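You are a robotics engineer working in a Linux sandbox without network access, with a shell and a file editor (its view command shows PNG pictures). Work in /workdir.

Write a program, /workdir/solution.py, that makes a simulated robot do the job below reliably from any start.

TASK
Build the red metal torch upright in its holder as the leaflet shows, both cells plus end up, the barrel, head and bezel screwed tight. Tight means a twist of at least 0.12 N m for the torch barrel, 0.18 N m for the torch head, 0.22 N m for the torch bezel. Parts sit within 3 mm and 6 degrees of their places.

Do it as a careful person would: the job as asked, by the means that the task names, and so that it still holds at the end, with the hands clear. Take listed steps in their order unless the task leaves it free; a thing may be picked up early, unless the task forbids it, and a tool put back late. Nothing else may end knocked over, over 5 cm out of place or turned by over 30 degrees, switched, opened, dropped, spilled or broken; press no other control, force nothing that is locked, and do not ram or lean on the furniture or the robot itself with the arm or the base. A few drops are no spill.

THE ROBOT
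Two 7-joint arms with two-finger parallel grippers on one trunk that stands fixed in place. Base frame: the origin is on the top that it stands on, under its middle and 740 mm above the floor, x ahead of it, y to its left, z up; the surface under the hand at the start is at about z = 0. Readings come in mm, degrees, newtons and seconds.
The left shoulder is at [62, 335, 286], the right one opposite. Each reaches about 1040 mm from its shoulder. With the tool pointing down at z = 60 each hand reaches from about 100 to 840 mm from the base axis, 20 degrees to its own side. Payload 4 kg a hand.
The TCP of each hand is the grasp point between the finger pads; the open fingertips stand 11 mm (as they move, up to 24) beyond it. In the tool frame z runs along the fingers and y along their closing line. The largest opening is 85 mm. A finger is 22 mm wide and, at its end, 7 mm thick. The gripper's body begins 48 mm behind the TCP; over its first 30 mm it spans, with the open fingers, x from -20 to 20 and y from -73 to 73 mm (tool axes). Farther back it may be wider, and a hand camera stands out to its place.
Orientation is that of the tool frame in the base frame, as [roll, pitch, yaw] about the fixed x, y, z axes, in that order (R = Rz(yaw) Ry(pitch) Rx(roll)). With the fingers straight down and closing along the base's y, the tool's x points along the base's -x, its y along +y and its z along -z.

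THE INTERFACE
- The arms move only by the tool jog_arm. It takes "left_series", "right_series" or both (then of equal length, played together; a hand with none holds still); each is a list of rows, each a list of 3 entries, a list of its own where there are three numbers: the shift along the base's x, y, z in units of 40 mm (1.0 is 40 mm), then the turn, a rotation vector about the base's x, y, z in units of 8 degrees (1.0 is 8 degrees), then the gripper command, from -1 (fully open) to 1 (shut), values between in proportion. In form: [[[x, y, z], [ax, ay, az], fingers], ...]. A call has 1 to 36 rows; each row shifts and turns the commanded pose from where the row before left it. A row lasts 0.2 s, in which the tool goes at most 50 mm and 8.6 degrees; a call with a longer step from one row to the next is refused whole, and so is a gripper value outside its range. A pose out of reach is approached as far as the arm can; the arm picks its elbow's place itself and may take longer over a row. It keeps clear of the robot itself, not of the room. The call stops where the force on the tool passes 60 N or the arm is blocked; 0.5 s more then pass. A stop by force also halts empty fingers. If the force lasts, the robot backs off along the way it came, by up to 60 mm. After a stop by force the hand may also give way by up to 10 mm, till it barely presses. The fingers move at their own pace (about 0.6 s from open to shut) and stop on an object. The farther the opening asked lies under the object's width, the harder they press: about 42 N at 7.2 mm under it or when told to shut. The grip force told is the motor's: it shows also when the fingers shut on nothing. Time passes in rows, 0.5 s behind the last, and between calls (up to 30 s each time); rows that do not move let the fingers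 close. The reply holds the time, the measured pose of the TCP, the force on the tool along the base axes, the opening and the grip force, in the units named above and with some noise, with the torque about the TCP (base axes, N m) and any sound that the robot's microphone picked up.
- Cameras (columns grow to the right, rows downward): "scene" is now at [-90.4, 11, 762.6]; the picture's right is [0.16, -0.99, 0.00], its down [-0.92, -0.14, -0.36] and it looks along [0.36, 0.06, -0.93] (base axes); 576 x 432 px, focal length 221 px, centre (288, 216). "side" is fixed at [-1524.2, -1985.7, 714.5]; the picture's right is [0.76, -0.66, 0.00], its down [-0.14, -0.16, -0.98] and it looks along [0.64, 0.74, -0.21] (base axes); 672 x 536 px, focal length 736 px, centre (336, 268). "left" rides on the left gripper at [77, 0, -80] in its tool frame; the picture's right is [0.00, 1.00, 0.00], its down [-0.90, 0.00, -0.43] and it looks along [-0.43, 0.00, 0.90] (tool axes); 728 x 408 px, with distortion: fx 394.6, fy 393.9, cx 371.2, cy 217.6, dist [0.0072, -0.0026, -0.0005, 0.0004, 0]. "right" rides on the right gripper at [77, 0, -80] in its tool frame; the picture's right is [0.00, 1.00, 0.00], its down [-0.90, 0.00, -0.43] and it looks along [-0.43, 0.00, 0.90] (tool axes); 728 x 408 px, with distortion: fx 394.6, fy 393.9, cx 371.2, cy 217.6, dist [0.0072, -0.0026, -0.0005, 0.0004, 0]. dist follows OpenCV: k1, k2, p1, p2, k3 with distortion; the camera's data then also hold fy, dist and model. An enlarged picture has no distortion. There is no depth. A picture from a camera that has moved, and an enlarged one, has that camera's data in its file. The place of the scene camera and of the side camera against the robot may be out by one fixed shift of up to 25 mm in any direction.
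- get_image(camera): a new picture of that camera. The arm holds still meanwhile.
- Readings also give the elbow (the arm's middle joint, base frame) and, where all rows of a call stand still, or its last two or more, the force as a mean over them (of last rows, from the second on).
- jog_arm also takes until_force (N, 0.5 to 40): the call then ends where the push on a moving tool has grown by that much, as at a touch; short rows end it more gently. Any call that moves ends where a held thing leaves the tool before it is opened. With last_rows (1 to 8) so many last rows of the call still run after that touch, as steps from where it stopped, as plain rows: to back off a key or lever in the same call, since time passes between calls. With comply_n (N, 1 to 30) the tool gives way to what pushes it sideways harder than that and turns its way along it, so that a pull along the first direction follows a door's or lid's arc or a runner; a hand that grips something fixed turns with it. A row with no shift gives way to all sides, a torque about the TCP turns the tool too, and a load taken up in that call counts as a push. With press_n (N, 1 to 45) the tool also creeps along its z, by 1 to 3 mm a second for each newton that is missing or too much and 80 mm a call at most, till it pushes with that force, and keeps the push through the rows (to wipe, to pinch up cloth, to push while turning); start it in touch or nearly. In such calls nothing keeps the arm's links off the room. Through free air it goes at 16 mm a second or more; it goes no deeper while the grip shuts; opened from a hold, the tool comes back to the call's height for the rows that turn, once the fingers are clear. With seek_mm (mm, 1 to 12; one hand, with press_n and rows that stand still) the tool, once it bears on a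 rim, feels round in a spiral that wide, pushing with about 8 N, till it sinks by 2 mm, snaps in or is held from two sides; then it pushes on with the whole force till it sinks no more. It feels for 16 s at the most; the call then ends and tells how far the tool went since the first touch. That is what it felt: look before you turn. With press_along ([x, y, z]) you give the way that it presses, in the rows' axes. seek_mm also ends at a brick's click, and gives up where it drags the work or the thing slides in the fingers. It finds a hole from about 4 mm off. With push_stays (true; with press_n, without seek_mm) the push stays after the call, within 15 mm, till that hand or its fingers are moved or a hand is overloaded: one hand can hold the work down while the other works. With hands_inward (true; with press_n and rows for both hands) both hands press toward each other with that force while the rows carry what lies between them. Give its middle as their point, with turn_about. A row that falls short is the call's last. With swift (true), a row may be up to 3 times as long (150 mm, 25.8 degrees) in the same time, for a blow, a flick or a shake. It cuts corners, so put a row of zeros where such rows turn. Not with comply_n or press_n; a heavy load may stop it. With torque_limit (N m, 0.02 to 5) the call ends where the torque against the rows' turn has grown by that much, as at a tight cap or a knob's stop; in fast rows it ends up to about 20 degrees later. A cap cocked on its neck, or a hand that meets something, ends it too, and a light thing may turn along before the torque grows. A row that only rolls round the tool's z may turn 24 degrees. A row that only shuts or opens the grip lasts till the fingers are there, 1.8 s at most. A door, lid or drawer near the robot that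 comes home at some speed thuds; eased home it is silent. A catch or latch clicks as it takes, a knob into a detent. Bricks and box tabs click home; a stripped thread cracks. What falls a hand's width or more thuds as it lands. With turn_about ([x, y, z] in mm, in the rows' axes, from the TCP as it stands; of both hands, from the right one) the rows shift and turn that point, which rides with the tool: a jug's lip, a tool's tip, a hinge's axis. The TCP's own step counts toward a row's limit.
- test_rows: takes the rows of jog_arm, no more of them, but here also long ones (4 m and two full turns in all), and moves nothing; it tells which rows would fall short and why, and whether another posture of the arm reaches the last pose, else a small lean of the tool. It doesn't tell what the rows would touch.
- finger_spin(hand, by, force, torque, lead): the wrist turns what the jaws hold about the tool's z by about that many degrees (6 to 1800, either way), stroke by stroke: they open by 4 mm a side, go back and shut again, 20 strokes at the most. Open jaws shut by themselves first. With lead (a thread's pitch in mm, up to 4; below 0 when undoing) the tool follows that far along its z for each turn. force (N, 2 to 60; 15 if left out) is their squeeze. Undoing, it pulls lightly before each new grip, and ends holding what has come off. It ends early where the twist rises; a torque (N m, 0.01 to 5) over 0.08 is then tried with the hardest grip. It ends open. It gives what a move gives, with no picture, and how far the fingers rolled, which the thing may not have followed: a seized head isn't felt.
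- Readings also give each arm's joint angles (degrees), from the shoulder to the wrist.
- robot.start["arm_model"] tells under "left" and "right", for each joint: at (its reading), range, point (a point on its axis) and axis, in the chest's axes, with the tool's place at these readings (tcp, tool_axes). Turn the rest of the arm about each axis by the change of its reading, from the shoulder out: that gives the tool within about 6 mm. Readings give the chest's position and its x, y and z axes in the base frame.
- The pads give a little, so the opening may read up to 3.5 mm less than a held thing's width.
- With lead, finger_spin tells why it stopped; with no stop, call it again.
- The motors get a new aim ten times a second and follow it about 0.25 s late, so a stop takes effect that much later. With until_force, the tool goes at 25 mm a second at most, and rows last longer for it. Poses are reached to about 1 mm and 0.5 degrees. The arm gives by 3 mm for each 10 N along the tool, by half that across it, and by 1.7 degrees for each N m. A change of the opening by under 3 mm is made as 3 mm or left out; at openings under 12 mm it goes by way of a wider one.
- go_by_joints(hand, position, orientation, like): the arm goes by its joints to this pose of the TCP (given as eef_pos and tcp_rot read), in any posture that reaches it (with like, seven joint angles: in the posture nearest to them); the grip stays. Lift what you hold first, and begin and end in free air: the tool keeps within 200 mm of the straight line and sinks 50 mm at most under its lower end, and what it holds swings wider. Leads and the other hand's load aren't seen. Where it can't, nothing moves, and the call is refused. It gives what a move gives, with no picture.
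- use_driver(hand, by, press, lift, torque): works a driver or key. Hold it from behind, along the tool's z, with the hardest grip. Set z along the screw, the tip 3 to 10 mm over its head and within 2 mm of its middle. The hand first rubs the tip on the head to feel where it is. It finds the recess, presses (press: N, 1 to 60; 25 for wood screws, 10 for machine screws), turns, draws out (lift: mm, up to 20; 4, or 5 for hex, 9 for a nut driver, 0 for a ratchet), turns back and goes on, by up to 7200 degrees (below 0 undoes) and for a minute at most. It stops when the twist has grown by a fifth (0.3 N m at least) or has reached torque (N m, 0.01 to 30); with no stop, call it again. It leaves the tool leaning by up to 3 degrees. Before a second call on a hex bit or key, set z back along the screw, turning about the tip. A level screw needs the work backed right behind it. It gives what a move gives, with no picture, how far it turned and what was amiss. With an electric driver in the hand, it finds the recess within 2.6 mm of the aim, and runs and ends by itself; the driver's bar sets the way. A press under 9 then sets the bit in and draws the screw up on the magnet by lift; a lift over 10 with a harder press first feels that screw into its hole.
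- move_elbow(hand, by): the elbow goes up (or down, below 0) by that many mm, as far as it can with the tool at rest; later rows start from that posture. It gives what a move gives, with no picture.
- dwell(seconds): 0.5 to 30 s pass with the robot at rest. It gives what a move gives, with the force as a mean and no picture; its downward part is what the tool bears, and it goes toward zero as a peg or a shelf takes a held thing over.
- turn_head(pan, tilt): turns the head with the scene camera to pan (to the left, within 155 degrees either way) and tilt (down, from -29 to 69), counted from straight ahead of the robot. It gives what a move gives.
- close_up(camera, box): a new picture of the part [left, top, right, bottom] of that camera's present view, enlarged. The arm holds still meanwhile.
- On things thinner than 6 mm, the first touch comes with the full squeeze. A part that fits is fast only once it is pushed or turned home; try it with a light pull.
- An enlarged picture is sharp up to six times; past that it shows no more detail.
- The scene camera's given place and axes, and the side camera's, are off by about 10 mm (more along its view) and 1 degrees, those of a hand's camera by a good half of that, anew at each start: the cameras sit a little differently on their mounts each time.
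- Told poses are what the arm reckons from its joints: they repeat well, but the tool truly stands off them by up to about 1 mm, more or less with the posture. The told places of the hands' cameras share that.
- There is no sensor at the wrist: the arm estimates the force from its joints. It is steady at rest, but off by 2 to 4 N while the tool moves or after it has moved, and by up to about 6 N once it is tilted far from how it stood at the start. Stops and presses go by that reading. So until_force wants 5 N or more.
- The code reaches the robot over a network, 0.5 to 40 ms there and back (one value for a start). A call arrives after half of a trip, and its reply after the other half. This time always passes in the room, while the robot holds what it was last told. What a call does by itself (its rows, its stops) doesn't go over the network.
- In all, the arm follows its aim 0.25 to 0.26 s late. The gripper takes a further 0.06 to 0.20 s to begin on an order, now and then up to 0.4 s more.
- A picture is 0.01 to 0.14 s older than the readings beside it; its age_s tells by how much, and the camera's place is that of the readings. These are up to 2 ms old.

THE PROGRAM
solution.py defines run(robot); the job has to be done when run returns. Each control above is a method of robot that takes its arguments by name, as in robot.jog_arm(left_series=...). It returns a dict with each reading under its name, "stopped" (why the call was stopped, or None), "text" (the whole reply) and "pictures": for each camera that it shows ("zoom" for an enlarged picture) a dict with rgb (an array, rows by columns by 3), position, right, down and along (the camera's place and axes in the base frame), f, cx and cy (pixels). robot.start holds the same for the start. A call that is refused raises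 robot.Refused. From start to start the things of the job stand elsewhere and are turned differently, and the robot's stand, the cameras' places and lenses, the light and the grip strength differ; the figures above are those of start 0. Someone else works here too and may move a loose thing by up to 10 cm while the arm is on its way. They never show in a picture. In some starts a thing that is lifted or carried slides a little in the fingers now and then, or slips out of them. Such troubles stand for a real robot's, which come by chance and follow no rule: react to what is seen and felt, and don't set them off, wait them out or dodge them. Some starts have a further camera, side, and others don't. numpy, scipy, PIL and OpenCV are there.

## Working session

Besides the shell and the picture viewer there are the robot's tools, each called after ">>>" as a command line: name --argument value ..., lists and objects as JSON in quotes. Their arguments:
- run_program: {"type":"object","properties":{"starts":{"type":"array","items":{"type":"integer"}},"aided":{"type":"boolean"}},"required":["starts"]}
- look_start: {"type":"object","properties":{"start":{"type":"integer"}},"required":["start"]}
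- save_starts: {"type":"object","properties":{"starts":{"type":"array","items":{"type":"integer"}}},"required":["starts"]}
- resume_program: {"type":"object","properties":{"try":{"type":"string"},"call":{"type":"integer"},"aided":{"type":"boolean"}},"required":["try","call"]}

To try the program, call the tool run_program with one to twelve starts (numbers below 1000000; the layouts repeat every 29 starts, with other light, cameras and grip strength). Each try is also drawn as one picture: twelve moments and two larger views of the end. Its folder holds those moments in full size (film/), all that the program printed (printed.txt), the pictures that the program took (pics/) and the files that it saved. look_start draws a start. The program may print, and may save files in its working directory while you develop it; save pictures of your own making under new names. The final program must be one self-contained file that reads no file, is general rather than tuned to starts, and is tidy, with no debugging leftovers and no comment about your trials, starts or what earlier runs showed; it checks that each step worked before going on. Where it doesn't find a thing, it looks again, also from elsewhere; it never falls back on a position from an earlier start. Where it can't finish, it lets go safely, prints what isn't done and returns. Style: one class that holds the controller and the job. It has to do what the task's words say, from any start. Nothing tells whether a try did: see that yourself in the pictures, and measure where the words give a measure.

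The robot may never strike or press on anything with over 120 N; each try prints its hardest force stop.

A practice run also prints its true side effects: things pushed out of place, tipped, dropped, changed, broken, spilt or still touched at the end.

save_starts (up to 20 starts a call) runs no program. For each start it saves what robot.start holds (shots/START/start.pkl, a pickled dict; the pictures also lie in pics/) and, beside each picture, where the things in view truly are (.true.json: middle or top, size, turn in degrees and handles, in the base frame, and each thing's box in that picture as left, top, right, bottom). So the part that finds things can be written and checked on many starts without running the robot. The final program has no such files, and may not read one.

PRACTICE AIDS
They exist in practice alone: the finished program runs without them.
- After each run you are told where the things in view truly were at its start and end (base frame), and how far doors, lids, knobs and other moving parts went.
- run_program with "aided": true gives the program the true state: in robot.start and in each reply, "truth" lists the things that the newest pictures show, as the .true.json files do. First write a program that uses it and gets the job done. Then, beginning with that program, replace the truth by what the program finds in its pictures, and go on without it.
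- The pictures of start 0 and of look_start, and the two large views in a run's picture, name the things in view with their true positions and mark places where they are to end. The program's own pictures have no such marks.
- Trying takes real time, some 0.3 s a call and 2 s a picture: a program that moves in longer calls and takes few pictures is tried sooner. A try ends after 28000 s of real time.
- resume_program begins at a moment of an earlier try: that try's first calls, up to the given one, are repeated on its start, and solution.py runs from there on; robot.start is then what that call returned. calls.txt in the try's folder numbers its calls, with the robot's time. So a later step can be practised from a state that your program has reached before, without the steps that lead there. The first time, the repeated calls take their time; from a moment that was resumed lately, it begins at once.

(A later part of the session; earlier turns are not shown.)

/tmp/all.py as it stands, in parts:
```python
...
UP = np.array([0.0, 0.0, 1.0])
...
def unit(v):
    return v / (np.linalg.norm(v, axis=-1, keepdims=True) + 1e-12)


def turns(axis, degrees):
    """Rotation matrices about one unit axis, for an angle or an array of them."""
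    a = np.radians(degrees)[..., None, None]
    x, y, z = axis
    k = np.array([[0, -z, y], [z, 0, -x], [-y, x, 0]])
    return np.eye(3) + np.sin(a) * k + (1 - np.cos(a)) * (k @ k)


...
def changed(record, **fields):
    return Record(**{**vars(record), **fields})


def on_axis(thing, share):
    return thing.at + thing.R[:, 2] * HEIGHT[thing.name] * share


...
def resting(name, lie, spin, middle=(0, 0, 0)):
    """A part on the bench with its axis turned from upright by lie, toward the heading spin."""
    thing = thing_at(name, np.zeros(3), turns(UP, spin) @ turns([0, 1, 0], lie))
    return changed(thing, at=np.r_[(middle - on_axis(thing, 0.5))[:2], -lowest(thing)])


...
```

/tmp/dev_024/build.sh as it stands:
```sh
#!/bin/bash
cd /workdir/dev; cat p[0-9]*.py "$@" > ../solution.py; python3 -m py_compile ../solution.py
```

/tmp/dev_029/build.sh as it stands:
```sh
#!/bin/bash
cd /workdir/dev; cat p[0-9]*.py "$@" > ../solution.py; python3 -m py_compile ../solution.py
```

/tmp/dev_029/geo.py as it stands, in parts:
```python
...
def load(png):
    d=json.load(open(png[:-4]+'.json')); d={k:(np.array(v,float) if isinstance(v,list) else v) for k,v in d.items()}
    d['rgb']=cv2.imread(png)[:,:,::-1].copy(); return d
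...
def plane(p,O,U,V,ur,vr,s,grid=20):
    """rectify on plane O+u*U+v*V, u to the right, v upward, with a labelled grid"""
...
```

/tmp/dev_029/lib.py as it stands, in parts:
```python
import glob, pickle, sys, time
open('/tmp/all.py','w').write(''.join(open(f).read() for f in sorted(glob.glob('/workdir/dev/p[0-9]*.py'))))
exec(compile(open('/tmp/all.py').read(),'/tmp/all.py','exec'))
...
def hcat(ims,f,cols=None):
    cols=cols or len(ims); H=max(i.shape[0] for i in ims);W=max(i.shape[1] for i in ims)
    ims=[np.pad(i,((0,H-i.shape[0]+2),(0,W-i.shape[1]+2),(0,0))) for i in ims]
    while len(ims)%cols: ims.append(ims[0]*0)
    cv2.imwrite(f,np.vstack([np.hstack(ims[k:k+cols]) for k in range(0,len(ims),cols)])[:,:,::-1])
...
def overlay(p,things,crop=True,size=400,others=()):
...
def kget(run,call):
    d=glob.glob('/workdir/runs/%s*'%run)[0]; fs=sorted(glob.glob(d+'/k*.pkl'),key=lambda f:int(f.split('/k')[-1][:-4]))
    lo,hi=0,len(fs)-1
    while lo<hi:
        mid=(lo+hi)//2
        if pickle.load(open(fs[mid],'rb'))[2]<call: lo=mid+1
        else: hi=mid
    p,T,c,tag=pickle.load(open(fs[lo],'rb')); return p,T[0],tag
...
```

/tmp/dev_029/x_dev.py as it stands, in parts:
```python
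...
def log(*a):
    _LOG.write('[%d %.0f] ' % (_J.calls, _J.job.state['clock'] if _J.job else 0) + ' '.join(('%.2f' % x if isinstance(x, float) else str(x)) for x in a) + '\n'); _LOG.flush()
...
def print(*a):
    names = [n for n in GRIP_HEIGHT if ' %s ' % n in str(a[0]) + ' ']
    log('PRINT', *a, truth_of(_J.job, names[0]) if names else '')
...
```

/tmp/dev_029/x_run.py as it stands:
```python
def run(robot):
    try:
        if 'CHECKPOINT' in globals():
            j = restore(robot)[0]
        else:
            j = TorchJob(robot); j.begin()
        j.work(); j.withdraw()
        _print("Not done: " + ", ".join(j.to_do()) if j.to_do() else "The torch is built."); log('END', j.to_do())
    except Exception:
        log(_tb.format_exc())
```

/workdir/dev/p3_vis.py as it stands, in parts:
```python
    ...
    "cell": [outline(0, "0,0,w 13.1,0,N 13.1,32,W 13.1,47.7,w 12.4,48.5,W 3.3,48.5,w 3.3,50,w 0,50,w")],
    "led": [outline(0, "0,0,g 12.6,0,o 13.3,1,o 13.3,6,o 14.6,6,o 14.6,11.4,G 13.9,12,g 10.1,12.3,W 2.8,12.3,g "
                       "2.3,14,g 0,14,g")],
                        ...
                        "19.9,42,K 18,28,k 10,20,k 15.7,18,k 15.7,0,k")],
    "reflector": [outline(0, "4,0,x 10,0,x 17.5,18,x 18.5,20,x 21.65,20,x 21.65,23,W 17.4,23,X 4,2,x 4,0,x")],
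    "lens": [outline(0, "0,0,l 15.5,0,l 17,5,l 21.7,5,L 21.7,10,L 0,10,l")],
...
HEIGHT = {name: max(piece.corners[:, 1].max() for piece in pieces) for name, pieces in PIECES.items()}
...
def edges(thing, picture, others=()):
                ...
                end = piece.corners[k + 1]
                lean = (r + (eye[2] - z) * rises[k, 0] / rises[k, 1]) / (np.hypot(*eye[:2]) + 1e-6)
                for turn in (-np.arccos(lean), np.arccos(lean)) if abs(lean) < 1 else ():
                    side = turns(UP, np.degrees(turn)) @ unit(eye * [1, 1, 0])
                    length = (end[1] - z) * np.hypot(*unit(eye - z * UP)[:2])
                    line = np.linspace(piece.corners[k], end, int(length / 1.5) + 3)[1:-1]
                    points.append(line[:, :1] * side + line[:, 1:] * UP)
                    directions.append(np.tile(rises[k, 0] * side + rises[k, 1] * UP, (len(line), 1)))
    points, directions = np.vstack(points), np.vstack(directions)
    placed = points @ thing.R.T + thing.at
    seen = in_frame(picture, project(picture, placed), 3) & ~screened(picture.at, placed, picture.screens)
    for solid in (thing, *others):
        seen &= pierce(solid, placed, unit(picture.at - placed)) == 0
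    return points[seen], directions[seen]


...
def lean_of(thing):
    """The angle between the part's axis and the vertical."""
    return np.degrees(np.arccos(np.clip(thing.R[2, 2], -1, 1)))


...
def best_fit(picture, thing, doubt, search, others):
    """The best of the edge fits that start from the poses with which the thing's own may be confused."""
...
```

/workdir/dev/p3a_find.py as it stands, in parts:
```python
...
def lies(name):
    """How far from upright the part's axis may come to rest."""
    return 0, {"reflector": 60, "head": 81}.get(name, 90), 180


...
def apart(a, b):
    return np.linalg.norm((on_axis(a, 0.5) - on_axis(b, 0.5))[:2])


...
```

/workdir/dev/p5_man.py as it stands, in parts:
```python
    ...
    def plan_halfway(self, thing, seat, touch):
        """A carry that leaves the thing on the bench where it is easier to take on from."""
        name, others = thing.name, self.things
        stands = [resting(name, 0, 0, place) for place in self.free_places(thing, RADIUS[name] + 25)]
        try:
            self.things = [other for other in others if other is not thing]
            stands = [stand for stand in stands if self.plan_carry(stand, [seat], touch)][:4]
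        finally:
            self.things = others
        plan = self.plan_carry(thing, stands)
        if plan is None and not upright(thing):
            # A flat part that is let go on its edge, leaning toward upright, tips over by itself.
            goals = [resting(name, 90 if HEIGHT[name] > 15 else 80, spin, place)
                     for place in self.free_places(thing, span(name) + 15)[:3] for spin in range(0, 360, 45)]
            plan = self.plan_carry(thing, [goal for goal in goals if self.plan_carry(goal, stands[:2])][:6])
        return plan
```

>>> run_program --starts '[87,89,97,100,103,96]' --aided true

```text
start 87: the program ran to its end; ended at 2953 s after 1245 calls; force stops 0; side effects: none; picture: runs/030_start87/film.png
truly, at the start (base frame, mm): tail cap middle [157.0, 270.0, 16.0], turned 141.0 degrees; round cell middle [-28.0, 225.0, 25.0], turned -154.0 degrees; round cell middle [150.0, 99.0, 25.0], turned -169.0 degrees; led holder middle [48.0, -124.0, 7.0], turned -37.0 degrees; wide reflector middle [196.0, -303.0, 12.0], turned -161.0 degrees; round lens middle [304.0, 14.0, 5.0], turned -151.0 degrees; torch barrel middle [327.0, -139.0, 16.0], turned 133.0 degrees; torch head middle [316.0, -204.0, 21.0], turned 102.0 degrees; torch bezel middle [160.0, -164.0, 10.0], turned 109.0 degrees; leaflet middle [471.0, -27.0, 133.0], turned -88.0 degrees; lens carton middle [540.0, -370.0, 45.0], turned -93.0 degrees; reflector carton middle [535.0, 315.0, 60.0], turned -88.0 degrees; barrel peg middle [245.0, 130.0, 14.0], turned -90.0 degrees
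truly, at the end (base frame, mm): tail cap middle [175.0, -20.0, 24.0], turned 29.0 degrees; round cell middle [175.0, -21.0, 114.0], turned 69.0 degrees; round cell middle [176.0, -20.0, 64.0], turned -164.0 degrees; led holder middle [175.0, -20.0, 147.0], turned 57.0 degrees; wide reflector middle [209.0, -135.0, 12.0], turned -156.0 degrees; round lens middle [304.0, 14.0, 5.0], turned -151.0 degrees; torch barrel middle [175.0, -20.0, 88.0], turned 158.0 degrees; torch head middle [-2.0, -77.0, 21.0], turned 140.0 degrees; torch bezel middle [160.0, -164.0, 10.0], turned 109.0 degrees
Not done: fitting the head, fitting the reflector, fitting the lens, fitting the bezel

start 89: the program ran to its end; ended at 2044 s after 1162 calls; force stops 0; side effects: none; picture: runs/030_start89/film.png
truly, at the start (base frame, mm): tail cap middle [119.0, 163.0, 16.0], turned 127.0 degrees; round cell middle [46.0, 223.0, 25.0], turned -115.0 degrees; round cell middle [293.0, 229.0, 25.0], turned 111.0 degrees; led holder middle [161.0, -281.0, 7.0], turned -92.0 degrees; wide reflector middle [194.0, 71.0, 12.0], turned 4.0 degrees; round lens middle [216.0, -124.0, 5.0], turned -12.0 degrees; torch barrel middle [272.0, 18.0, 16.0], turned 78.0 degrees; torch head middle [287.0, -341.0, 21.0], turned 14.0 degrees; torch bezel middle [289.0, -28.0, 10.0], turned -118.0 degrees; leaflet middle [504.0, -33.0, 133.0], turned -92.0 degrees; reflector carton middle [535.0, 315.0, 60.0], turned -88.0 degrees; barrel peg middle [290.0, 104.0, 14.0], turned -108.0 degrees
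truly, at the end (base frame, mm): tail cap middle [175.0, -20.0, 24.0], turned -33.0 degrees; round cell middle [175.0, -20.0, 64.0], turned -68.0 degrees; round cell middle [174.0, -20.0, 114.0], turned -176.0 degrees; led holder middle [175.0, -20.0, 147.0], turned 158.0 degrees; wide reflector middle [145.0, 122.0, 12.0], turned -166.0 degrees; round lens middle [216.0, -124.0, 5.0], turned -12.0 degrees; torch barrel middle [175.0, -20.0, 88.0], turned 111.0 degrees; torch head middle [175.0, -20.0, 156.0], turned 93.0 degrees; torch bezel middle [289.0, -28.0, 10.0], turned -118.0 degrees; barrel peg middle [290.0, 104.0, 14.0], turned -108.0 degrees; leaflet middle [504.0, -33.0, 133.0], turned -92.0 degrees

start 97: the program ran to its end; ended at 1550 s after 1023 calls; force stops 0; side effects: none; picture: runs/030_start97/film.png
truly, at the start (base frame, mm): tail cap middle [178.0, -149.0, 16.0], turned 69.0 degrees; round cell middle [125.0, 163.0, 25.0], turned -5.0 degrees; round cell middle [315.0, 120.0, 25.0], turned -109.0 degrees; led holder middle [93.0, 65.0, 7.0], turned 116.0 degrees; wide reflector middle [281.0, -65.0, 12.0], turned -118.0 degrees; round lens middle [319.0, -168.0, 5.0], turned 105.0 degrees; torch barrel middle [118.0, -134.0, 16.0], turned -158.0 degrees; torch head middle [284.0, 35.0, 21.0], turned -21.0 degrees; torch bezel middle [229.0, -266.0, 10.0], turned 52.0 degrees; leaflet middle [518.0, -25.0, 133.0], turned -90.0 degrees; leaflet middle [494.0, -720.0, 133.0], turned -90.0 degrees; lens carton middle [540.0, -370.0, 45.0], turned -93.0 degrees; burnt module middle [245.0, -560.0, 20.0], turned -70.0 degrees; thumb nut middle [175.0, -673.0, 123.0], turned -90.0 degrees; lantern hood middle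 [175.0, -720.0, 120.0], turned -90.0 degrees; reflector carton middle [535.0, 315.0, 60.0], turned -88.0 degrees
truly, at the end (base frame, mm): tail cap middle [175.0, -20.0, 24.0], turned -29.0 degrees; round cell middle [175.0, -20.0, 114.0], turned 3.0 degrees; round cell middle [175.0, -20.0, 64.0], turned -174.0 degrees; led holder middle [175.0, -20.0, 147.0], turned 98.0 degrees; wide reflector middle [175.0, -20.0, 169.0], turned 95.0 degrees; round lens middle [175.0, -20.0, 180.0], turned 76.0 degrees; torch barrel middle [175.0, -20.0, 88.0], turned 27.0 degrees; torch head middle [175.0, -20.0, 156.0], turned -60.0 degrees; torch bezel middle [175.0, -20.0, 178.0], turned 14.0 degrees
The torch is built.

start 100: the program ran to its end; ended at 1945 s after 1192 calls; force stops 0; side effects: none; picture: runs/030_start100/film.png
truly, at the start (base frame, mm): tail cap middle [14.0, 229.0, 16.0], turned -170.0 degrees; round cell middle [129.0, 195.0, 25.0], turned 101.0 degrees; round cell middle [272.0, 53.0, 25.0], turned -150.0 degrees; led holder middle [16.0, -219.0, 7.0], turned 39.0 degrees; wide reflector middle [146.0, -163.0, 12.0], turned 47.0 degrees; round lens middle [280.0, -69.0, 5.0], turned -138.0 degrees; torch barrel middle [250.0, 235.0, 16.0], turned 154.0 degrees; torch head middle [224.0, -200.0, 21.0], turned 109.0 degrees; torch bezel middle [289.0, -351.0, 10.0], turned -67.0 degrees; leaflet middle [497.0, -53.0, 133.0], turned -89.0 degrees; reflector carton middle [535.0, 315.0, 60.0], turned -88.0 degrees; lens carton middle [540.0, -370.0, 45.0], turned -93.0 degrees; barrel peg middle [245.0, 130.0, 14.0], turned -90.0 degrees
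truly, at the end (base frame, mm): tail cap middle [175.0, -20.0, 24.0], turned -32.0 degrees; round cell middle [176.0, -20.0, 64.0], turned 53.0 degrees; round cell middle [175.0, -20.0, 114.0], turned -153.0 degrees; led holder middle [175.0, -20.0, 147.0], turned 19.0 degrees; wide reflector middle [175.0, -20.0, 169.0], turned 164.0 degrees; round lens middle [175.0, -20.0, 180.0], turned -151.0 degrees; torch barrel middle [175.0, -20.0, 88.0], turned -122.0 degrees; torch head middle [175.0, -20.0, 156.0], turned 0.0 degrees; torch bezel middle [175.0, -20.0, 178.0], turned 5.0 degrees
The torch is built.

start 103: the program ran to its end; ended at 1719 s after 1071 calls; force stops 0; side effects: none; picture: runs/030_start103/film.png
truly, at the start (base frame, mm): tail cap middle [356.0, -47.0, 16.0], turned 4.0 degrees; round cell middle [3.0, 85.0, 25.0], turned -51.0 degrees; round cell middle [179.0, 225.0, 25.0], turned -76.0 degrees; led holder middle [-8.0, -201.0, 7.0], turned 125.0 degrees; wide reflector middle [334.0, -124.0, 12.0], turned 6.0 degrees; round lens middle [98.0, -90.0, 5.0], turned 40.0 degrees; torch barrel middle [111.0, 200.0, 16.0], turned 48.0 degrees; torch head middle [322.0, -310.0, 21.0], turned -12.0 degrees; torch bezel middle [186.0, -153.0, 10.0], turned 35.0 degrees; leaflet middle [502.0, -43.0, 133.0], turned -94.0 degrees; lens carton middle [540.0, -370.0, 45.0], turned -93.0 degrees; reflector carton middle [535.0, 315.0, 60.0], turned -88.0 degrees; barrel peg middle [245.0, 130.0, 14.0], turned -90.0 degrees
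truly, at the end (base frame, mm): tail cap middle [175.0, -20.0, 24.0], turned -88.0 degrees; round cell middle [176.0, -20.0, 64.0], turned -110.0 degrees; led holder middle [175.0, -20.0, 147.0], turned 175.0 degrees; wide reflector middle [175.0, -20.0, 169.0], turned 29.0 degrees; round lens middle [175.0, -20.0, 180.0], turned 38.0 degrees; torch barrel middle [175.0, -20.0, 88.0], turned 136.0 degrees; torch head middle [175.0, -20.0, 156.0], turned -84.0 degrees; torch bezel middle [175.0, -20.0, 178.0], turned 27.0 degrees
The torch is built.

start 96: the program ran to its end; ended at 1062 s after 606 calls; force stops 0; side effects: none; picture: runs/030_start96/film.png
truly, at the start (base frame, mm): tail cap middle [98.0, 124.0, 16.0], turned -122.0 degrees; round cell middle [21.0, 101.0, 25.0], turned -99.0 degrees; round cell middle [111.0, 195.0, 25.0], turned -81.0 degrees; led holder middle [67.0, -210.0, 7.0], turned 50.0 degrees; wide reflector middle [264.0, -30.0, 12.0], turned -73.0 degrees; round lens middle [340.0, -226.0, 5.0], turned -134.0 degrees; torch barrel middle [277.0, 245.0, 16.0], turned -36.0 degrees; torch head middle [336.0, 132.0, 21.0], turned 150.0 degrees; torch bezel middle [264.0, -182.0, 10.0], turned -83.0 degrees; leaflet middle [492.0, -43.0, 133.0], turned -92.0 degrees; reflector carton middle [535.0, 315.0, 60.0], turned -88.0 degrees; barrel peg middle [245.0, 130.0, 14.0], turned -90.0 degrees; lens carton middle [540.0, -370.0, 45.0], turned -93.0 degrees
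truly, at the end (base frame, mm): tail cap middle [175.0, -20.0, 24.0], turned -91.0 degrees; round cell middle [175.0, -20.0, 114.0], turned -161.0 degrees; round cell middle [174.0, -20.0, 64.0], turned -120.0 degrees; led holder middle [131.0, -137.0, 7.0], turned 42.0 degrees; wide reflector middle [264.0, -30.0, 12.0], turned -73.0 degrees; round lens middle [340.0, -226.0, 5.0], turned -134.0 degrees; torch barrel middle [175.0, -20.0, 88.0], turned 59.0 degrees; torch head middle [336.0, 132.0, 21.0], turned 150.0 degrees; torch bezel middle [264.0, -182.0, 10.0], turned -83.0 degrees; barrel peg middle [245.0, 130.0, 14.0], turned -90.0 degrees
```

```bash
cd /workdir; show(){ grep "SPIL\|PRINT\|study\|new place\|\] plan\|gripped\|set down\|!!\|Error\|line " runs/030_start$1/log.txt | grep -v "torque grew" | sed 's/ F \[.*\] w / w /' | cut -c1-170 | awk '/SPILL/{p=1} p'; }; echo 96; show 96 | tail -22;  echo 89; show 89 | tail -16; echo 87; show 87 | awk '/SPILL head/{p=1} p' | head -50
```

```text
96
[572 997] SPILL led 90 0 ('left', -36)
[585 1018] gripped led p [  75.4 -207.4   30.9] w 28.8 g 31.3
[589 1021] !! go_by_joints ['stopped (left hand): the held thing left the tool; the commanded pose is now the measured one']
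[589 1021] PRINT the left arm was stopped: stopped (left hand): the held thing left the tool; the commanded pose is now the measured one 
[589 1021] PRINT the left arm was stopped: stopped (left hand): the held thing left the tool; the commanded pose is now the measured one 
[597 1035]    new place led [  71.3  -220.59   -0.  ] 0.00 1.53
  File "solution.py", line 2002, in run
  File "solution.py", line 1886, in work
  File "solution.py", line 1994, in advance
  File "solution.py", line 1827, in advance
  File "solution.py", line 1380, in find
  File "solution.py", line 1365, in known
  File "solution.py", line 1331, in confirm
    seen = self.study(thing)
  File "solution.py", line 1319, in study
  File "solution.py", line 1301, in judge
  File "solution.py", line 501, in joint_fit
  File "solution.py", line 501, in <genexpr>
  File "solution.py", line 495, in best_fit
  File "solution.py", line 399, in fit_edges
  File "solution.py", line 371, in edges
  File "solution.py", line 340, in pierce
89
  File "solution.py", line 2002, in run
  File "solution.py", line 1886, in work
  File "solution.py", line 1994, in advance
  File "solution.py", line 1827, in advance
  File "solution.py", line 1370, in find
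  File "solution.py", line 1365, in known
  File "solution.py", line 1331, in confirm
    seen = self.study(thing)
  File "solution.py", line 1321, in study
  File "solution.py", line 1301, in judge
  File "solution.py", line 501, in joint_fit
  File "solution.py", line 501, in <genexpr>
  File "solution.py", line 495, in best_fit
  File "solution.py", line 399, in fit_edges
  File "solution.py", line 371, in edges
  File "solution.py", line 340, in pierce
87
[869 1667] SPILL head 90 0 ('right', 48)
[883 1688] gripped head p [ 310.8 -191.    43.9] w 46.4 g 27.7
[887 1692] !! go_by_joints ['stopped (right hand): the held thing left the tool; the commanded pose is now the measured one']
[887 1692] PRINT the right arm was stopped: stopped (right hand): the held thing left the tool; the commanded pose is now the measured one 
[887 1692] PRINT the right arm was stopped: stopped (right hand): the held thing left the tool; the commanded pose is now the measured one 
[944 1802]    study head [185.75 -19.06 136.3 ] [10.98  1.97 -3.2 ] lean 0.8 fit 0.14 like -1.01 [([-2.0, -77.0], -10.0, 140.0, 81)]
[1011 1949]    study head [177.21 -13.88 145.48] [2.44 7.15 5.97] lean 3.0 fit 0.19 like -1.23 [([-2.0, -77.0], -10.0, 140.0, 81)]
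[1063 2054] PRINT the head is nowhere to be seen [([-2.0, -77.0], -10.0, 140.0, 81)]
[1079 2083]    new place head [ 20.31 -65.42  18.77] 81.00 0.62
[1088 2103]    study head [  9.98 -60.94  15.6 ] [-10.34   4.47  -3.17] lean 78.4 fit 0.55 like 1.06 [([-2.0, -77.0], -10.0, 140.0, 81)]
[1096 2156]    study reflector [ 208.23 -136.03   26.49] [-3.74  1.57 26.49] lean 179.5 fit 0.87 like 0.62 [([209.0, -135.0], 0.0, -156.0, 180)]
[1097 2156] PRINT no hand can take the head to its place [([-2.0, -77.0], -10.0, 140.0, 81)]
[1107 2185]    study head [ 10.01 -60.74  16.63] [0.03 0.2  1.03] lean 79.3 fit 0.66 like 1.14 [([-2.0, -77.0], -10.0, 140.0, 81)]
[1117 2240]    study reflector [ 208.22 -135.79   26.63] [-0.01  0.24  0.14] lean 179.8 fit 0.54 like 0.48 [([209.0, -135.0], 0.0, -156.0, 180)]
[1118 2240] PRINT no hand can take the head to its place [([-2.0, -77.0], -10.0, 140.0, 81)]
[1127 2268]    study head [  9.51 -60.96  16.82] [-0.5  -0.22  0.19] lean 79.1 fit 0.66 like 1.15 [([-2.0, -77.0], -10.0, 140.0, 81)]
[1136 2323]    study reflector [ 208.33 -135.82   25.57] [ 0.11 -0.03 -1.06] lean 179.5 fit 0.51 like 0.53 [([209.0, -135.0], 0.0, -156.0, 180)]
[1137 2323] PRINT no hand can take the head to its place [([-2.0, -77.0], -10.0, 140.0, 81)]
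[1145 2399]    study head [ 10.38 -60.8   16.3 ] [ 0.87  0.16 -0.52] lean 80.6 fit 0.67 like 1.18 [([-2.0, -77.0], -10.0, 140.0, 81)]
[1146 2399] PRINT no hand can take the head to its place [([-2.0, -77.0], -10.0, 140.0, 81)]
[1155 2454]    study head [  9.17 -59.68  15.34] [-1.21  1.12 -0.96] lean 80.1 fit 0.70 like 1.07 [([-2.0, -77.0], -10.0, 140.0, 81)]
[1156 2454] PRINT no hand can take the head to its place [([-2.0, -77.0], -10.0, 140.0, 81)]
[1165 2513]    study head [ 10.03 -60.48  15.94] [ 0.86 -0.8   0.6 ] lean 80.8 fit 0.69 like 1.09 [([-2.0, -77.0], -10.0, 140.0, 81)]
[1166 2513] PRINT no hand can take the head to its place [([-2.0, -77.0], -10.0, 140.0, 81)]
[1176 2569]    study head [ 10.49 -60.46  16.33] [0.46 0.03 0.39] lean 80.2 fit 0.61 like 1.10 [([-2.0, -77.0], -10.0, 140.0, 81)]
[1177 2569] PRINT no hand can take the head to its place [([-2.0, -77.0], -10.0, 140.0, 81)]
[1188 2628]    study head [  9.78 -60.11  15.49] [-0.71  0.35 -0.83] lean 80.0 fit 0.68 like 1.08 [([-2.0, -77.0], -10.0, 140.0, 81)]
[1189 2628] PRINT no hand can take the head to its place [([-2.0, -77.0], -10.0, 140.0, 81)]
[1195 2675] PRINT go_by_joints was refused: it found no way there; nothing moved 
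[1198 2683]    study head [ 10.44 -59.93  19.26] [0.66 0.18 3.77] lean 82.4 fit 0.70 like 1.12 [([-2.0, -77.0], -10.0, 140.0, 81)]
[1199 2683] PRINT no hand can take the head to its place [([-2.0, -77.0], -10.0, 140.0, 81)]
[1208 2738]    study head [ 10.05 -60.45  17.13] [-0.39 -0.52 -2.13] lean 81.5 fit 0.65 like 1.14 [([-2.0, -77.0], -10.0, 140.0, 81)]
[1209 2738] PRINT no hand can take the head to its place [([-2.0, -77.0], -10.0, 140.0, 81)]
[1219 2795]    study head [  9.81 -59.98  15.12] [-0.24  0.47 -2.01] lean 80.6 fit 0.68 like 1.12 [([-2.0, -77.0], -10.0, 140.0, 81)]
[1220 2795] PRINT no hand can take the head to its place [([-2.0, -77.0], -10.0, 140.0, 81)]
[1229 2850]    study head [ 10.22 -60.59  16.66] [ 0.4  -0.62  1.54] lean 80.9 fit 0.67 like 1.14 [([-2.0, -77.0], -10.0, 140.0, 81)]
[1230 2850] PRINT no hand can take the head to its place [([-2.0, -77.0], -10.0, 140.0, 81)]
[1240 2906]    study head [  9.74 -60.27  15.55] [-0.48  0.32 -1.11] lean 80.7 fit 0.80 like 1.14 [([-2.0, -77.0], -10.0, 140.0, 81)]
[1241 2906] PRINT no hand can take the head to its place [([-2.0, -77.0], -10.0, 140.0, 81)]
```

```bash
cd /workdir; tail -4 runs/030_start96/log.txt | cut -c1-250; show(){ grep "SPIL\|PRINT\|study\|new place\|\] plan\|gripped\|set down\|Error" runs/030_start$1/log.txt | grep -v "torque grew\|plan.* seat$" | sed 's/ F \[.*\] w / w /; s/  */ /g' | cut -c1-150 | awk '/SPILL/{p=1} p'; }; for s in 97 100 103; do echo == $s; show $s | grep -v "gripped\|set down" | awk '!/study barrel|plan barrel/'; done
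```

```text
                          ~~~~~~~~~^^^^^^^^^^^^^^^^^^^^^^^^^^^^^^^^^^^^^^^^^^^^^^^^^^^^^^^^^^^^^^^^^^
cv2.error: OpenCV(4.12.0) /io/opencv/modules/imgproc/src/imgwarp.cpp:1703: error: (-215:Assertion failed) !_map1.empty() in function 'remap'


== 97
[65 163] SPILL cap 140 144 ('left', -36)
[90 232] PRINT go_by_joints was refused: it found no way there; nothing moved 
[90 232] PRINT the left arm reaches none of the poses 
[433 696] SPILL led 90 0 ('right', 48)
[458 730] SPILT [([168.0, -168.0], -3.0, -90.0, 90)]
[462 736] new place head [343.32 -42.03 -0. ] 0.00 0.94
[462 736] new place led [ 162.37 -164.2 14.6 ] 90.00 0.68
[470 752] study led [ 162.08 -166.23 12.74] [-0.29 -2.04 -1.86] lean 89.6 fit 0.85 like 0.25 [([168.0, -168.0], -3.0, -90.0, 90)]
[470 752] plan led left 54.60 8.40 46.73 [ 184. -152. -0.]
[541 850] PRINT the head is not where it was [([342.0, -45.0], 0.0, -30.0, 0)]
[549 868] study head [285.78 27.68 -1.86] [ 1.85 -6.13 -1.86] lean 1.4 fit 0.02 like -2.71 [([342.0, -45.0], 0.0, -30.0, 0)]
[559 886] study head [342.27 -46.11 0.15] [-1.06 -4.08 0.15] lean 0.2 fit 0.87 like 1.51 [([342.0, -45.0], 0.0, -30.0, 0)]
[728 1111] SPILL reflector 140 132 ('right', 48)
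[758 1183] SPILT [([142.0, -144.0], 0.0, 102.0, 0)]
[763 1191] new place reflector [ 143.53 -143.51 -0. ] 0.00 1.91
[775 1216] study reflector [ 141.47 -142.49 -0.38] [-2.06 1.01 -0.38] lean 0.1 fit 0.93 like 1.93 [([142.0, -144.0], 0.0, 102.0, 0)]
[814 1267] SPILL lens 140 144 None
== 100
[64 171] SPILL cap 90 0 ('right', 48)
[91 244] PRINT the right hand was stopped on its way 
[435 764] SPILL led 140 144 None
[476 829] SPILL head 90 0 ('left', -36)
[503 869] SPILT [([259.0, -186.0], -10.0, 153.0, 81)]
[511 886] new place head [ 250.21 -205.64 18.77] 81.00 0.89
[519 906] study head [ 247.89 -204.7 16.14] [-2.32 0.94 -2.63] lean 80.3 fit 0.67 like 0.78 [([259.0, -186.0], -10.0, 153.0, 81)]
[519 906] plan head left 45.25 25.20 37.19 [ 264. -184. -0.]
[729 1199] SPILL reflector 140 108 ('right', 48)
[760 1273] SPILT [([228.0, -239.0], 0.0, -171.0, 0)]
[766 1282] new place reflector [ 226.26 -239.55 -0. ] 0.00 2.08
[766 1282] new place reflector [ 430.26 -266.55 23. ] 180.00 0.69
[775 1302] study reflector [ 226.94 -239.71 0.65] [ 0.68 -0.17 0.65] lean 0.2 fit 0.97 like 1.58 [([228.0, -239.0], 0.0, -171.0, 0)]
[812 1352] SPILL lens 140 108 ('right', 48)
[844 1432] SPILT [([238.0, -270.0], 0.0, -108.0, 0)]
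[849 1441] new place lens [ 234.91 -269.42 -0. ] 0.00 2.07
[857 1460] study lens [ 236.78 -269.84 -0. ] [ 1.87 -0.42 -0. ] lean 0.3 fit 0.94 like 2.07 [([238.0, -270.0], 0.0, -108.0, 0)]
[896 1509] SPILL bezel 90 0 ('left', 48)
[922 1547] SPILT [([184.0, -165.0], -6.0, -90.0, 90)]
[931 1561] new place bezel [ 190.2 -164.65 25.8 ] 90.00 1.72
[931 1561] new place reflector [399.24 71.5 -0. ] 0.00 0.63
[941 1580] study bezel [ 172.83 -165.25 25.74] [-17.37 -0.6 -0.06] lean 89.7 fit 0.93 like 1.84 [([184.0, -165.0], -6.0, -90.0, 90)]
[941 1580] plan bezel left 54.66 12.00 60.79 [ 184. -168. -0.]
[993 1670] PRINT the bezel does not sit in the fingers as it should [([278.0, -156.0], 0.0, -1.0, 0)]
[1001 1686] study bezel [ 183.78 -158.28 24.74] [ 2.46 13.52 24.74] lean 178.4 fit 0.03 like -2.79 [([278.0, -156.0], 0.0, -1.0, 0)]
[1010 1701] new place bezel [ 275.59 -155.81 -0. ] 0.00 1.47
[1019 1719] study bezel [ 276.7 -155.86 0.32] [ 1.12 -0.06 0.32] lean 0.5 fit 0.73 like 1.47 [([278.0, -156.0], 0.0, -1.0, 0)]
== 103
[369 670] SPILL cell 140 144 None
[408 755] PRINT there is less room round the cell than it seemed [([3.0, 85.0], 0.0, -51.0, 0), ([176.0, -20.0], 39.0, -115.0, 0)]
[443 801] SPILL led 90 0 ('right', 48)
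[470 840] SPILT [([120.0, 150.0], -1.0, 90.0, 90)]
[516 935] new place led [113.18 147.07 14.6 ] 90.00 0.67
[523 952] study led [124.86 149.24 14.82] [11.68 2.17 0.22] lean 92.4 fit 0.84 like -0.02 [([120.0, 150.0], -1.0, 90.0, 90)]
[523 952] plan led right 57.43 8.40 81.23 [280. -24. -0.]
[543 994] PRINT the led has slid in the fingers [([281.0, -23.0], 50.0, -175.0, 3)]
[758 1275] SPILL reflector 90 0 ('left', 48)
[787 1318] SPILT [([275.0, -107.0], -13.0, 158.0, 56)]
[795 1333] new place reflector [ 270.01 -112.97 8.75] 60.00 1.38
[804 1351] study reflector [ 270.34 -116.27 6.27] [ 0.33 -3.29 -2.48] lean 55.0 fit 0.80 like 1.45 [([274.0, -106.0], -11.0, 158.0, 56)]
[804 1351] plan reflector left 20.05 13.80 34.79 [ 280. -104. -0.]
[867 1443] SPILL lens 140 144 None
```

```bash
cd /workdir; cat > /tmp/trio.py <<'E'
exec(open('/workdir/dev/lib.py').read())
def trio(run,c):
    d=glob.glob('/workdir/runs/%s*'%run)[0]
    fs=sorted(glob.glob(d+'/k*.pkl'),key=lambda f:int(f.split('/k')[-1][:-4]))
    return [k for k in (pickle.load(open(x,'rb')) for x in fs) if k[2]==c][:3]
def trios(items,size=260,cols=3):
    ims=[]
    for run,c in items:
        for p,T,_,o in trio(run,c): ims.append(overlay(p,T,size=size,others=o))
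    hcat(ims,'/tmp/a.png',cols)
E
cat > /tmp/t6.py <<'E'
exec(open('/tmp/trio.py').read())
trios([('030_start87',1117),('030_start87',1107),('030_start103',523),('030_start97',470)])
E
python3 /tmp/t6.py; grep "SPIL\|PRINT\|study\|new place\|guess" runs/030_start89/log.txt | tail -8 | cut -c1-150; awk '$1>="[985" && $1<="[993"' runs/030_start100/log.txt | grep "^\[9[89][0-9] " | cut -c1-200
```

```text
[1162 2044]       guess 60 -> lean 61 low 2.5 fit 0.31 like 0.76 patches 0.79 merit 0.57
[1162 2044]       guess 60 -> lean 61 low -3.0 fit 0.31 like 0.58 patches 0.53 merit 0.40
[1162 2044]       guess 60 -> lean 62 low -4.9 fit 0.21 like -0.17 patches -0.26 merit -0.23
[1162 2044]       guess 60 -> lean 64 low -6.2 fit 0.24 like -0.03 patches -0.12 merit -0.32
    seen = self.study(thing)
  File "solution.py", line 1321, in study
    seen = joint_fit(pictures, guess, search, others)
    fits = [fit_edges(picture, guess, sigma, search, frame, others) for guess in guesses]
[985 1659]    measure bezel [-0.19  0.11  0.05] lean 0.0 fit 0.85 like 0.95
[990 1667] gripped bezel p [ 181.7 -171.4   25. ] F [-0.2  2.  -1. ] T [-0.4   0.03  0.03] w 0.0 g 20.7
[993 1670] PRINT the bezel does not sit in the fingers as it should [([278.0, -156.0], 0.0, -1.0, 0)]
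[993 1670] checkpoint 993
```

View /tmp/a.png

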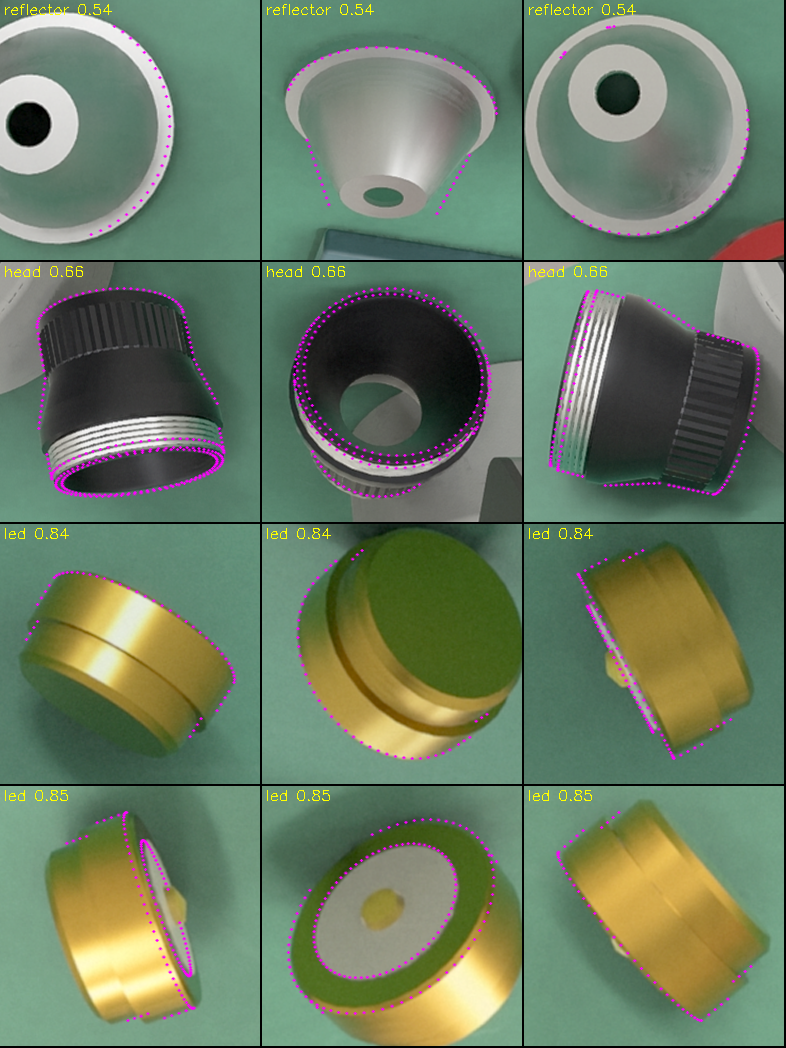

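```bash
cd /workdir; cat > /tmp/t6.py <<'E'
exec(open('/tmp/trio.py').read())
K=trio('030_start87',1096)+trio('030_start87',1117)
ims=[]
for p,T,_,o in K[:1]+K[3:]:
    t=changed(T[0],at=np.array([*on_axis(T[0],1)[:2],23.]),R=turns([0,1,0],180))
    if unit(p.at-t.at)[2]>.9: ims.append(plane(p,t.at,[1,0,0],[0,1,0],(-12,12),(-12,12),.07,2)); ims.append(plane(p,t.at-20*UP,[1,0,0],[0,1,0],(-24,24),(-24,24),.14,4))
hcat(ims[:6],'/tmp/a.png',3)
E
python3 /tmp/t6.py; grep -n "SPILL refl" -A14 runs/030_start89/log.txt | grep -v "in hand" | cut -c1-170; grep "checkpoint\|SPILT" runs/030_start89/log.txt | tail -3
```

```text
270:[1069 1805] SPILL reflector 140 108 ('right', 48)
271-[1079 1852]    measure reflector [-1.88 -1.16  0.8 ] lean 0.0 fit 0.99 like 1.98
272-[1084 1855]    measure reflector [0.42 0.17 0.64] lean 0.0 fit 1.00 like 1.61
273-[1089 1864] gripped reflector p [181.6  76.6  41.2] F [-1.7 -2.2 -2.2] T [ 0.13 -0.18  0.36] w 42.8 g 20.9
276-[1097 1877] PRINT go_by_joints was refused: it found no way there; nothing moved 
277-[1103 1884] !! jog_arm ['heard: thud']
278-[1105 1886] SPILT [([90.0, -105.0], -15.0, -8.0, 56)]
279-[1110 1894]    new place reflector [  96.36 -104.78    8.75] 60.00 0.84
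280-[1118 1913]       guess 60 -> lean 62 low -2.2 fit 0.20 like 0.84 patches 0.69 merit 0.45
281-[1118 1913]       guess 60 -> lean 61 low -2.4 fit 0.22 like -0.13 patches -0.34 merit 0.04
282-[1118 1913]       guess 0 -> lean 0 low -0.5 fit 0.20 like 0.19 patches -0.14 merit 0.14
283-[1118 1913]       guess 60 -> lean 60 low -6.7 fit 0.23 like 0.12 patches -0.11 merit -0.39
284-[1118 1913]       guess 60 -> lean 64 low 3.1 fit 0.19 like 0.24 patches 0.16 merit 0.12
[1069 1805] checkpoint 1069
[1105 1886] SPILT [([90.0, -105.0], -15.0, -8.0, 56)]
[1155 2027] checkpoint 1155
```

View /tmp/a.png

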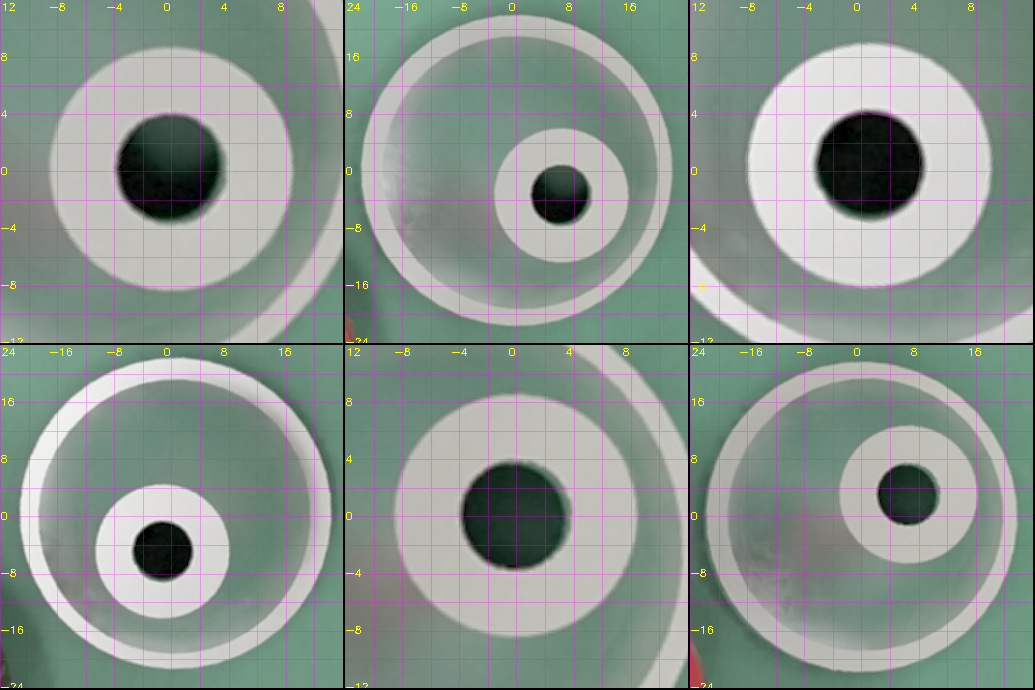

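```bash
cd /workdir; python3 - <<'E'
def sub(f,a,b,n=1):
    s=open(f).read(); assert s.count(a)==n,(f,a,s.count(a)); open(f,'w').write(s.replace(a,b))
f='dev/p3_vis.py'
sub(f,'"4,0,x 10,0,x 17.5,18,x 18.5,20,x 21.65,20,x 21.65,23,W 17.4,23,X 4,2,x 4,0,x"','"3.9,0,X 8.5,0,X 19.1,20,X 21.65,20,X 21.65,23,W 17.4,23,X 3.9,2,x 3.9,0,x"')
sub(f,'"0,0,g 12.6,0,o 13.3,1,o 13.3,6,o 14.6,6,o 14.6,11.4,G','"0,0,o 12.6,0,O 13.3,1,o 13.3,6,o 14.6,6,o 14.6,11.4,G')
sub(f,'''    points, directions = np.vstack(points), np.vstack(directions)
''','''    points, directions = np.vstack(points), np.vstack(directions)
    if not len(points):
        return points, directions
''')
sub('dev/p3a_find.py','"reflector": 60','"reflector": 56')
E
grep "study\|new place\|PRINT\|plan" runs/030_start89/log.txt | tail -9 | cut -c1-170
cat > /tmp/t6.py <<'E'
exec(open('/tmp/trio.py').read())
import re
# old and new fits for all kept reflector and led pictures
for name in ('reflector','led'):
  R=[]
  for d in sorted(glob.glob('/workdir/runs/029_start[678]*'))[:8]:
    L=open(d+'/log.txt').read()
    for m in re.finditer(r'\[(\d+) \d+\]    measure %s .* fit (\S+) like'%name,L):
        p,t,o=kget(d.split('/')[-1],int(m.group(1)))
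        s=best_fit(p,t,(1,3,3),1.5,o); R.append((float(m.group(2)),s.fit,apart(s,t),s.at[2]-t.at[2],lean_of(s)))
  R=np.array(R); print(name,len(R),np.percentile(R,[0,10,50,90,100],axis=0))
E
python3 /tmp/t6.py
```

```text
[869 1508]    study head [  93.12 -156.08   15.12] [ 2.61 -2.23 -3.64] lean 79.5 fit 0.62 like 0.89 [([115.0, -156.0], -10.0, 87.0, 81)]
[869 1508] plan head left 44.50 25.20 42.46 [ 120. -152.   -0.]
[901 1569] plan head left 0 21.00 7.23 seat
[1097 1877] PRINT go_by_joints was refused: it found no way there; nothing moved 
[1110 1894]    new place reflector [  96.36 -104.78    8.75] 60.00 0.84
[1119 1913]    study reflector [  96.65 -110.45    6.1 ] [ 0.29 -5.67 -2.65] lean 55.6 fit 0.63 like 0.78 [([90.0, -104.0], -16.0, -6.0, 56)]
[1119 1913] plan reflector left -70.56 13.80 87.05 [156.5  120.    21.65]
    seen = self.study(thing)
  File "solution.py", line 1321, in study
reflector 31 [[ 0.7   0.89  0.02 -0.47  0.17]
 [ 0.97  0.9   0.03 -0.37  0.23]
 [ 0.99  0.99  0.11 -0.1   0.42]
 [ 1.    1.    0.26  0.02  1.4 ]
 [ 1.    1.    0.96  1.86  5.25]]
led 30 [[ 0.78  0.68  0.   -2.99  0.14]
 [ 0.97  0.97  0.01 -0.1   0.28]
 [ 1.    1.    0.06  0.02  0.77]
 [ 1.    1.    0.18  0.19  1.67]
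 [ 1.    1.    0.84  0.35  3.29]]
```

```bash
cd /workdir; python3 - <<'E'
def sub(f,a,b,n=1):
    s=open(f).read(); assert s.count(a)==n,(f,a,s.count(a)); open(f,'w').write(s.replace(a,b))
sub('dev/p3_vis.py','21.65,20,X','21.65,20,x')
sub('dev/p5_man.py','''            # A flat part that is let go on its edge, leaning toward upright, tips over by itself.
            goals = [resting(name, 90 if HEIGHT[name] > 15 else 80, spin, place)''','''            # A short part is let go leaning toward upright, so that it can only tip that way.
            goals = [resting(name, 90 if HEIGHT[name] > 45 else 78, spin, place)''')
E
python3 /tmp/t6.py; sed 's#/workdir/dev/p\[#/tmp/dev_029/p[#' dev/lib.py > /tmp/lib_old.py; sed 's#/workdir/dev/lib.py#/tmp/lib_old.py#' /tmp/trio.py > /tmp/trio_old.py; sed 's#trio.py#trio_old.py#' /tmp/t6.py > /tmp/t6o.py; python3 /tmp/t6o.py
```

```text
reflector 31 [[ 0.7   0.94  0.01 -0.24  0.15]
 [ 0.97  0.98  0.02 -0.1   0.18]
 [ 0.99  1.    0.07 -0.01  0.37]
 [ 1.    1.    0.14  0.22  1.02]
 [ 1.    1.    0.79  2.1   4.75]]
led 30 [[ 0.78  0.68  0.   -2.99  0.14]
 [ 0.97  0.97  0.01 -0.1   0.28]
 [ 1.    1.    0.06  0.02  0.77]
 [ 1.    1.    0.18  0.19  1.67]
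 [ 1.    1.    0.84  0.35  3.29]]
reflector 31 [[ 0.7   0.94  0.01 -0.24  0.15]
 [ 0.97  0.98  0.02 -0.1   0.18]
 [ 0.99  1.    0.07 -0.01  0.37]
 [ 1.    1.    0.14  0.22  1.02]
 [ 1.    1.    0.79  2.1   4.75]]
led 30 [[ 0.78  0.68  0.   -2.99  0.14]
 [ 0.97  0.97  0.01 -0.1   0.28]
 [ 1.    1.    0.06  0.02  0.77]
 [ 1.    1.    0.18  0.19  1.67]
 [ 1.    1.    0.84  0.35  3.29]]
```

```bash
cd /workdir; dev/build.sh ../runs/030_start89/cp_1155.txt x_dev.py x_run.py; grep -c . runs/030_start89/calls.txt; grep -n "^\[11[3-6][0-9] " runs/030_start89/log.txt | grep -v "guess\|in hand" | cut -c1-150; tail -42 runs/030_start89/calls.txt | cut -c1-50 | tr '\n' ';'
```

```text
1156
298:[1130 1992]    measure reflector [ 1.76  1.51 -0.04] lean 55.6 fit 0.81 like 0.64
299:[1135 1995]    measure reflector [-0.24  0.28  0.1 ] lean 55.6 fit 0.69 like 0.77
300:[1140 2003] gripped reflector p [  92.4 -103.5   25. ] F [-0.1 -0.5  0.4] T [ 0.11 -0.22 -0.02] w 43.2 g 20.9
304:[1153 2025] set down reflector [156.67 119.07  19.61] p [174.6 118.9  31. ] F [-0.1 -2.1 -0.7] T [ 0.31  0.01 -0.2 ] w 43.2 g 21.2
305:[1155 2027] checkpoint 1155
321:[1162 2044] Traceback (most recent call last):
1115 1977.0 s go_by_joints;1116 1979.1 s go_by_joints;1117 1981.0 s go_by_joints;1118 1983.0 s go_by_joints;1119 1983.8 s jog_arm;1120 1985.5 s go_by_joints;1121 1987.5 s go_by_joints;1122 1989.6 s go_by_joints;1123 1991.9 s go_by_joints;1124 1991.9 s close_up;1125 1992.1 s get_image;1126 1993.2 s jog_arm;1127 1993.9 s jog_arm;1128 1994.6 s jog_arm;1129 1994.6 s close_up;1130 1999.5 s jog_arm;1131 2000.2 s jog_arm;1132 2000.9 s jog_arm;1133 2001.7 s jog_arm;1134 2003.2 s jog_arm;1135 2003.2 s close_up;1136 2005.0 s jog_arm;1137 2005.0 s close_up;1138 2008.3 s go_by_joints;1139 2012.6 s go_by_joints;1140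 2015.2 s go_by_joints;1141 2015.3 s close_up;1142 2016.2 s jog_arm;1143 2017.0 s jog_arm;1144 2017.7 s jog_arm;1145 2020.4 s jog_arm;1146 2023.5 s jog_arm;1147 2024.7 s jog_arm;1148 2026.1 s jog_arm;1149 2027.4 s jog_arm;1150 2029.1 s go_by_joints;1151 2029.1 s close_up;1152 2033.4 s go_by_joints;1153 2036.7 s go_by_joints;1154 2036.7 s close_up;1155 2043.9 s go_by_joints;1156 2043.9 s close_up;# notes (dev)
```

>>> resume_program --try "030_start89" --call 1149 --aided true

```text
start 89: the program ran to its end; ended at 2948 s after 657 calls; force stops 0; side effects: none; picture: runs/031_start89/film.png
truly, at the start (base frame, mm): tail cap middle [119.0, 163.0, 16.0], turned 127.0 degrees; round cell middle [46.0, 223.0, 25.0], turned -115.0 degrees; round cell middle [293.0, 229.0, 25.0], turned 111.0 degrees; led holder middle [161.0, -281.0, 7.0], turned -92.0 degrees; wide reflector middle [194.0, 71.0, 12.0], turned 4.0 degrees; round lens middle [216.0, -124.0, 5.0], turned -12.0 degrees; torch barrel middle [272.0, 18.0, 16.0], turned 78.0 degrees; torch head middle [287.0, -341.0, 21.0], turned 14.0 degrees; torch bezel middle [289.0, -28.0, 10.0], turned -118.0 degrees; leaflet middle [504.0, -33.0, 133.0], turned -92.0 degrees; reflector carton middle [535.0, 315.0, 60.0], turned -88.0 degrees; barrel peg middle [290.0, 104.0, 14.0], turned -108.0 degrees
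truly, at the end (base frame, mm): tail cap middle [175.0, -22.0, 31.0], turned -23.0 degrees; round cell middle [46.0, 223.0, 25.0], turned -118.0 degrees; round cell middle [196.0, 162.0, 13.0], turned 55.0 degrees; led holder middle [192.0, 26.0, 15.0], turned 154.0 degrees; wide reflector middle [149.0, -153.0, 12.0], turned 40.0 degrees; round lens middle [216.0, -124.0, 5.0], turned -12.0 degrees; torch barrel middle [26.0, -171.0, 16.0], turned -81.0 degrees; torch head middle [128.0, 312.0, 21.0], turned 112.0 degrees; torch bezel middle [289.0, -28.0, 10.0], turned -118.0 degrees
Not done: fitting the reflector, fitting the lens, fitting the bezel
```

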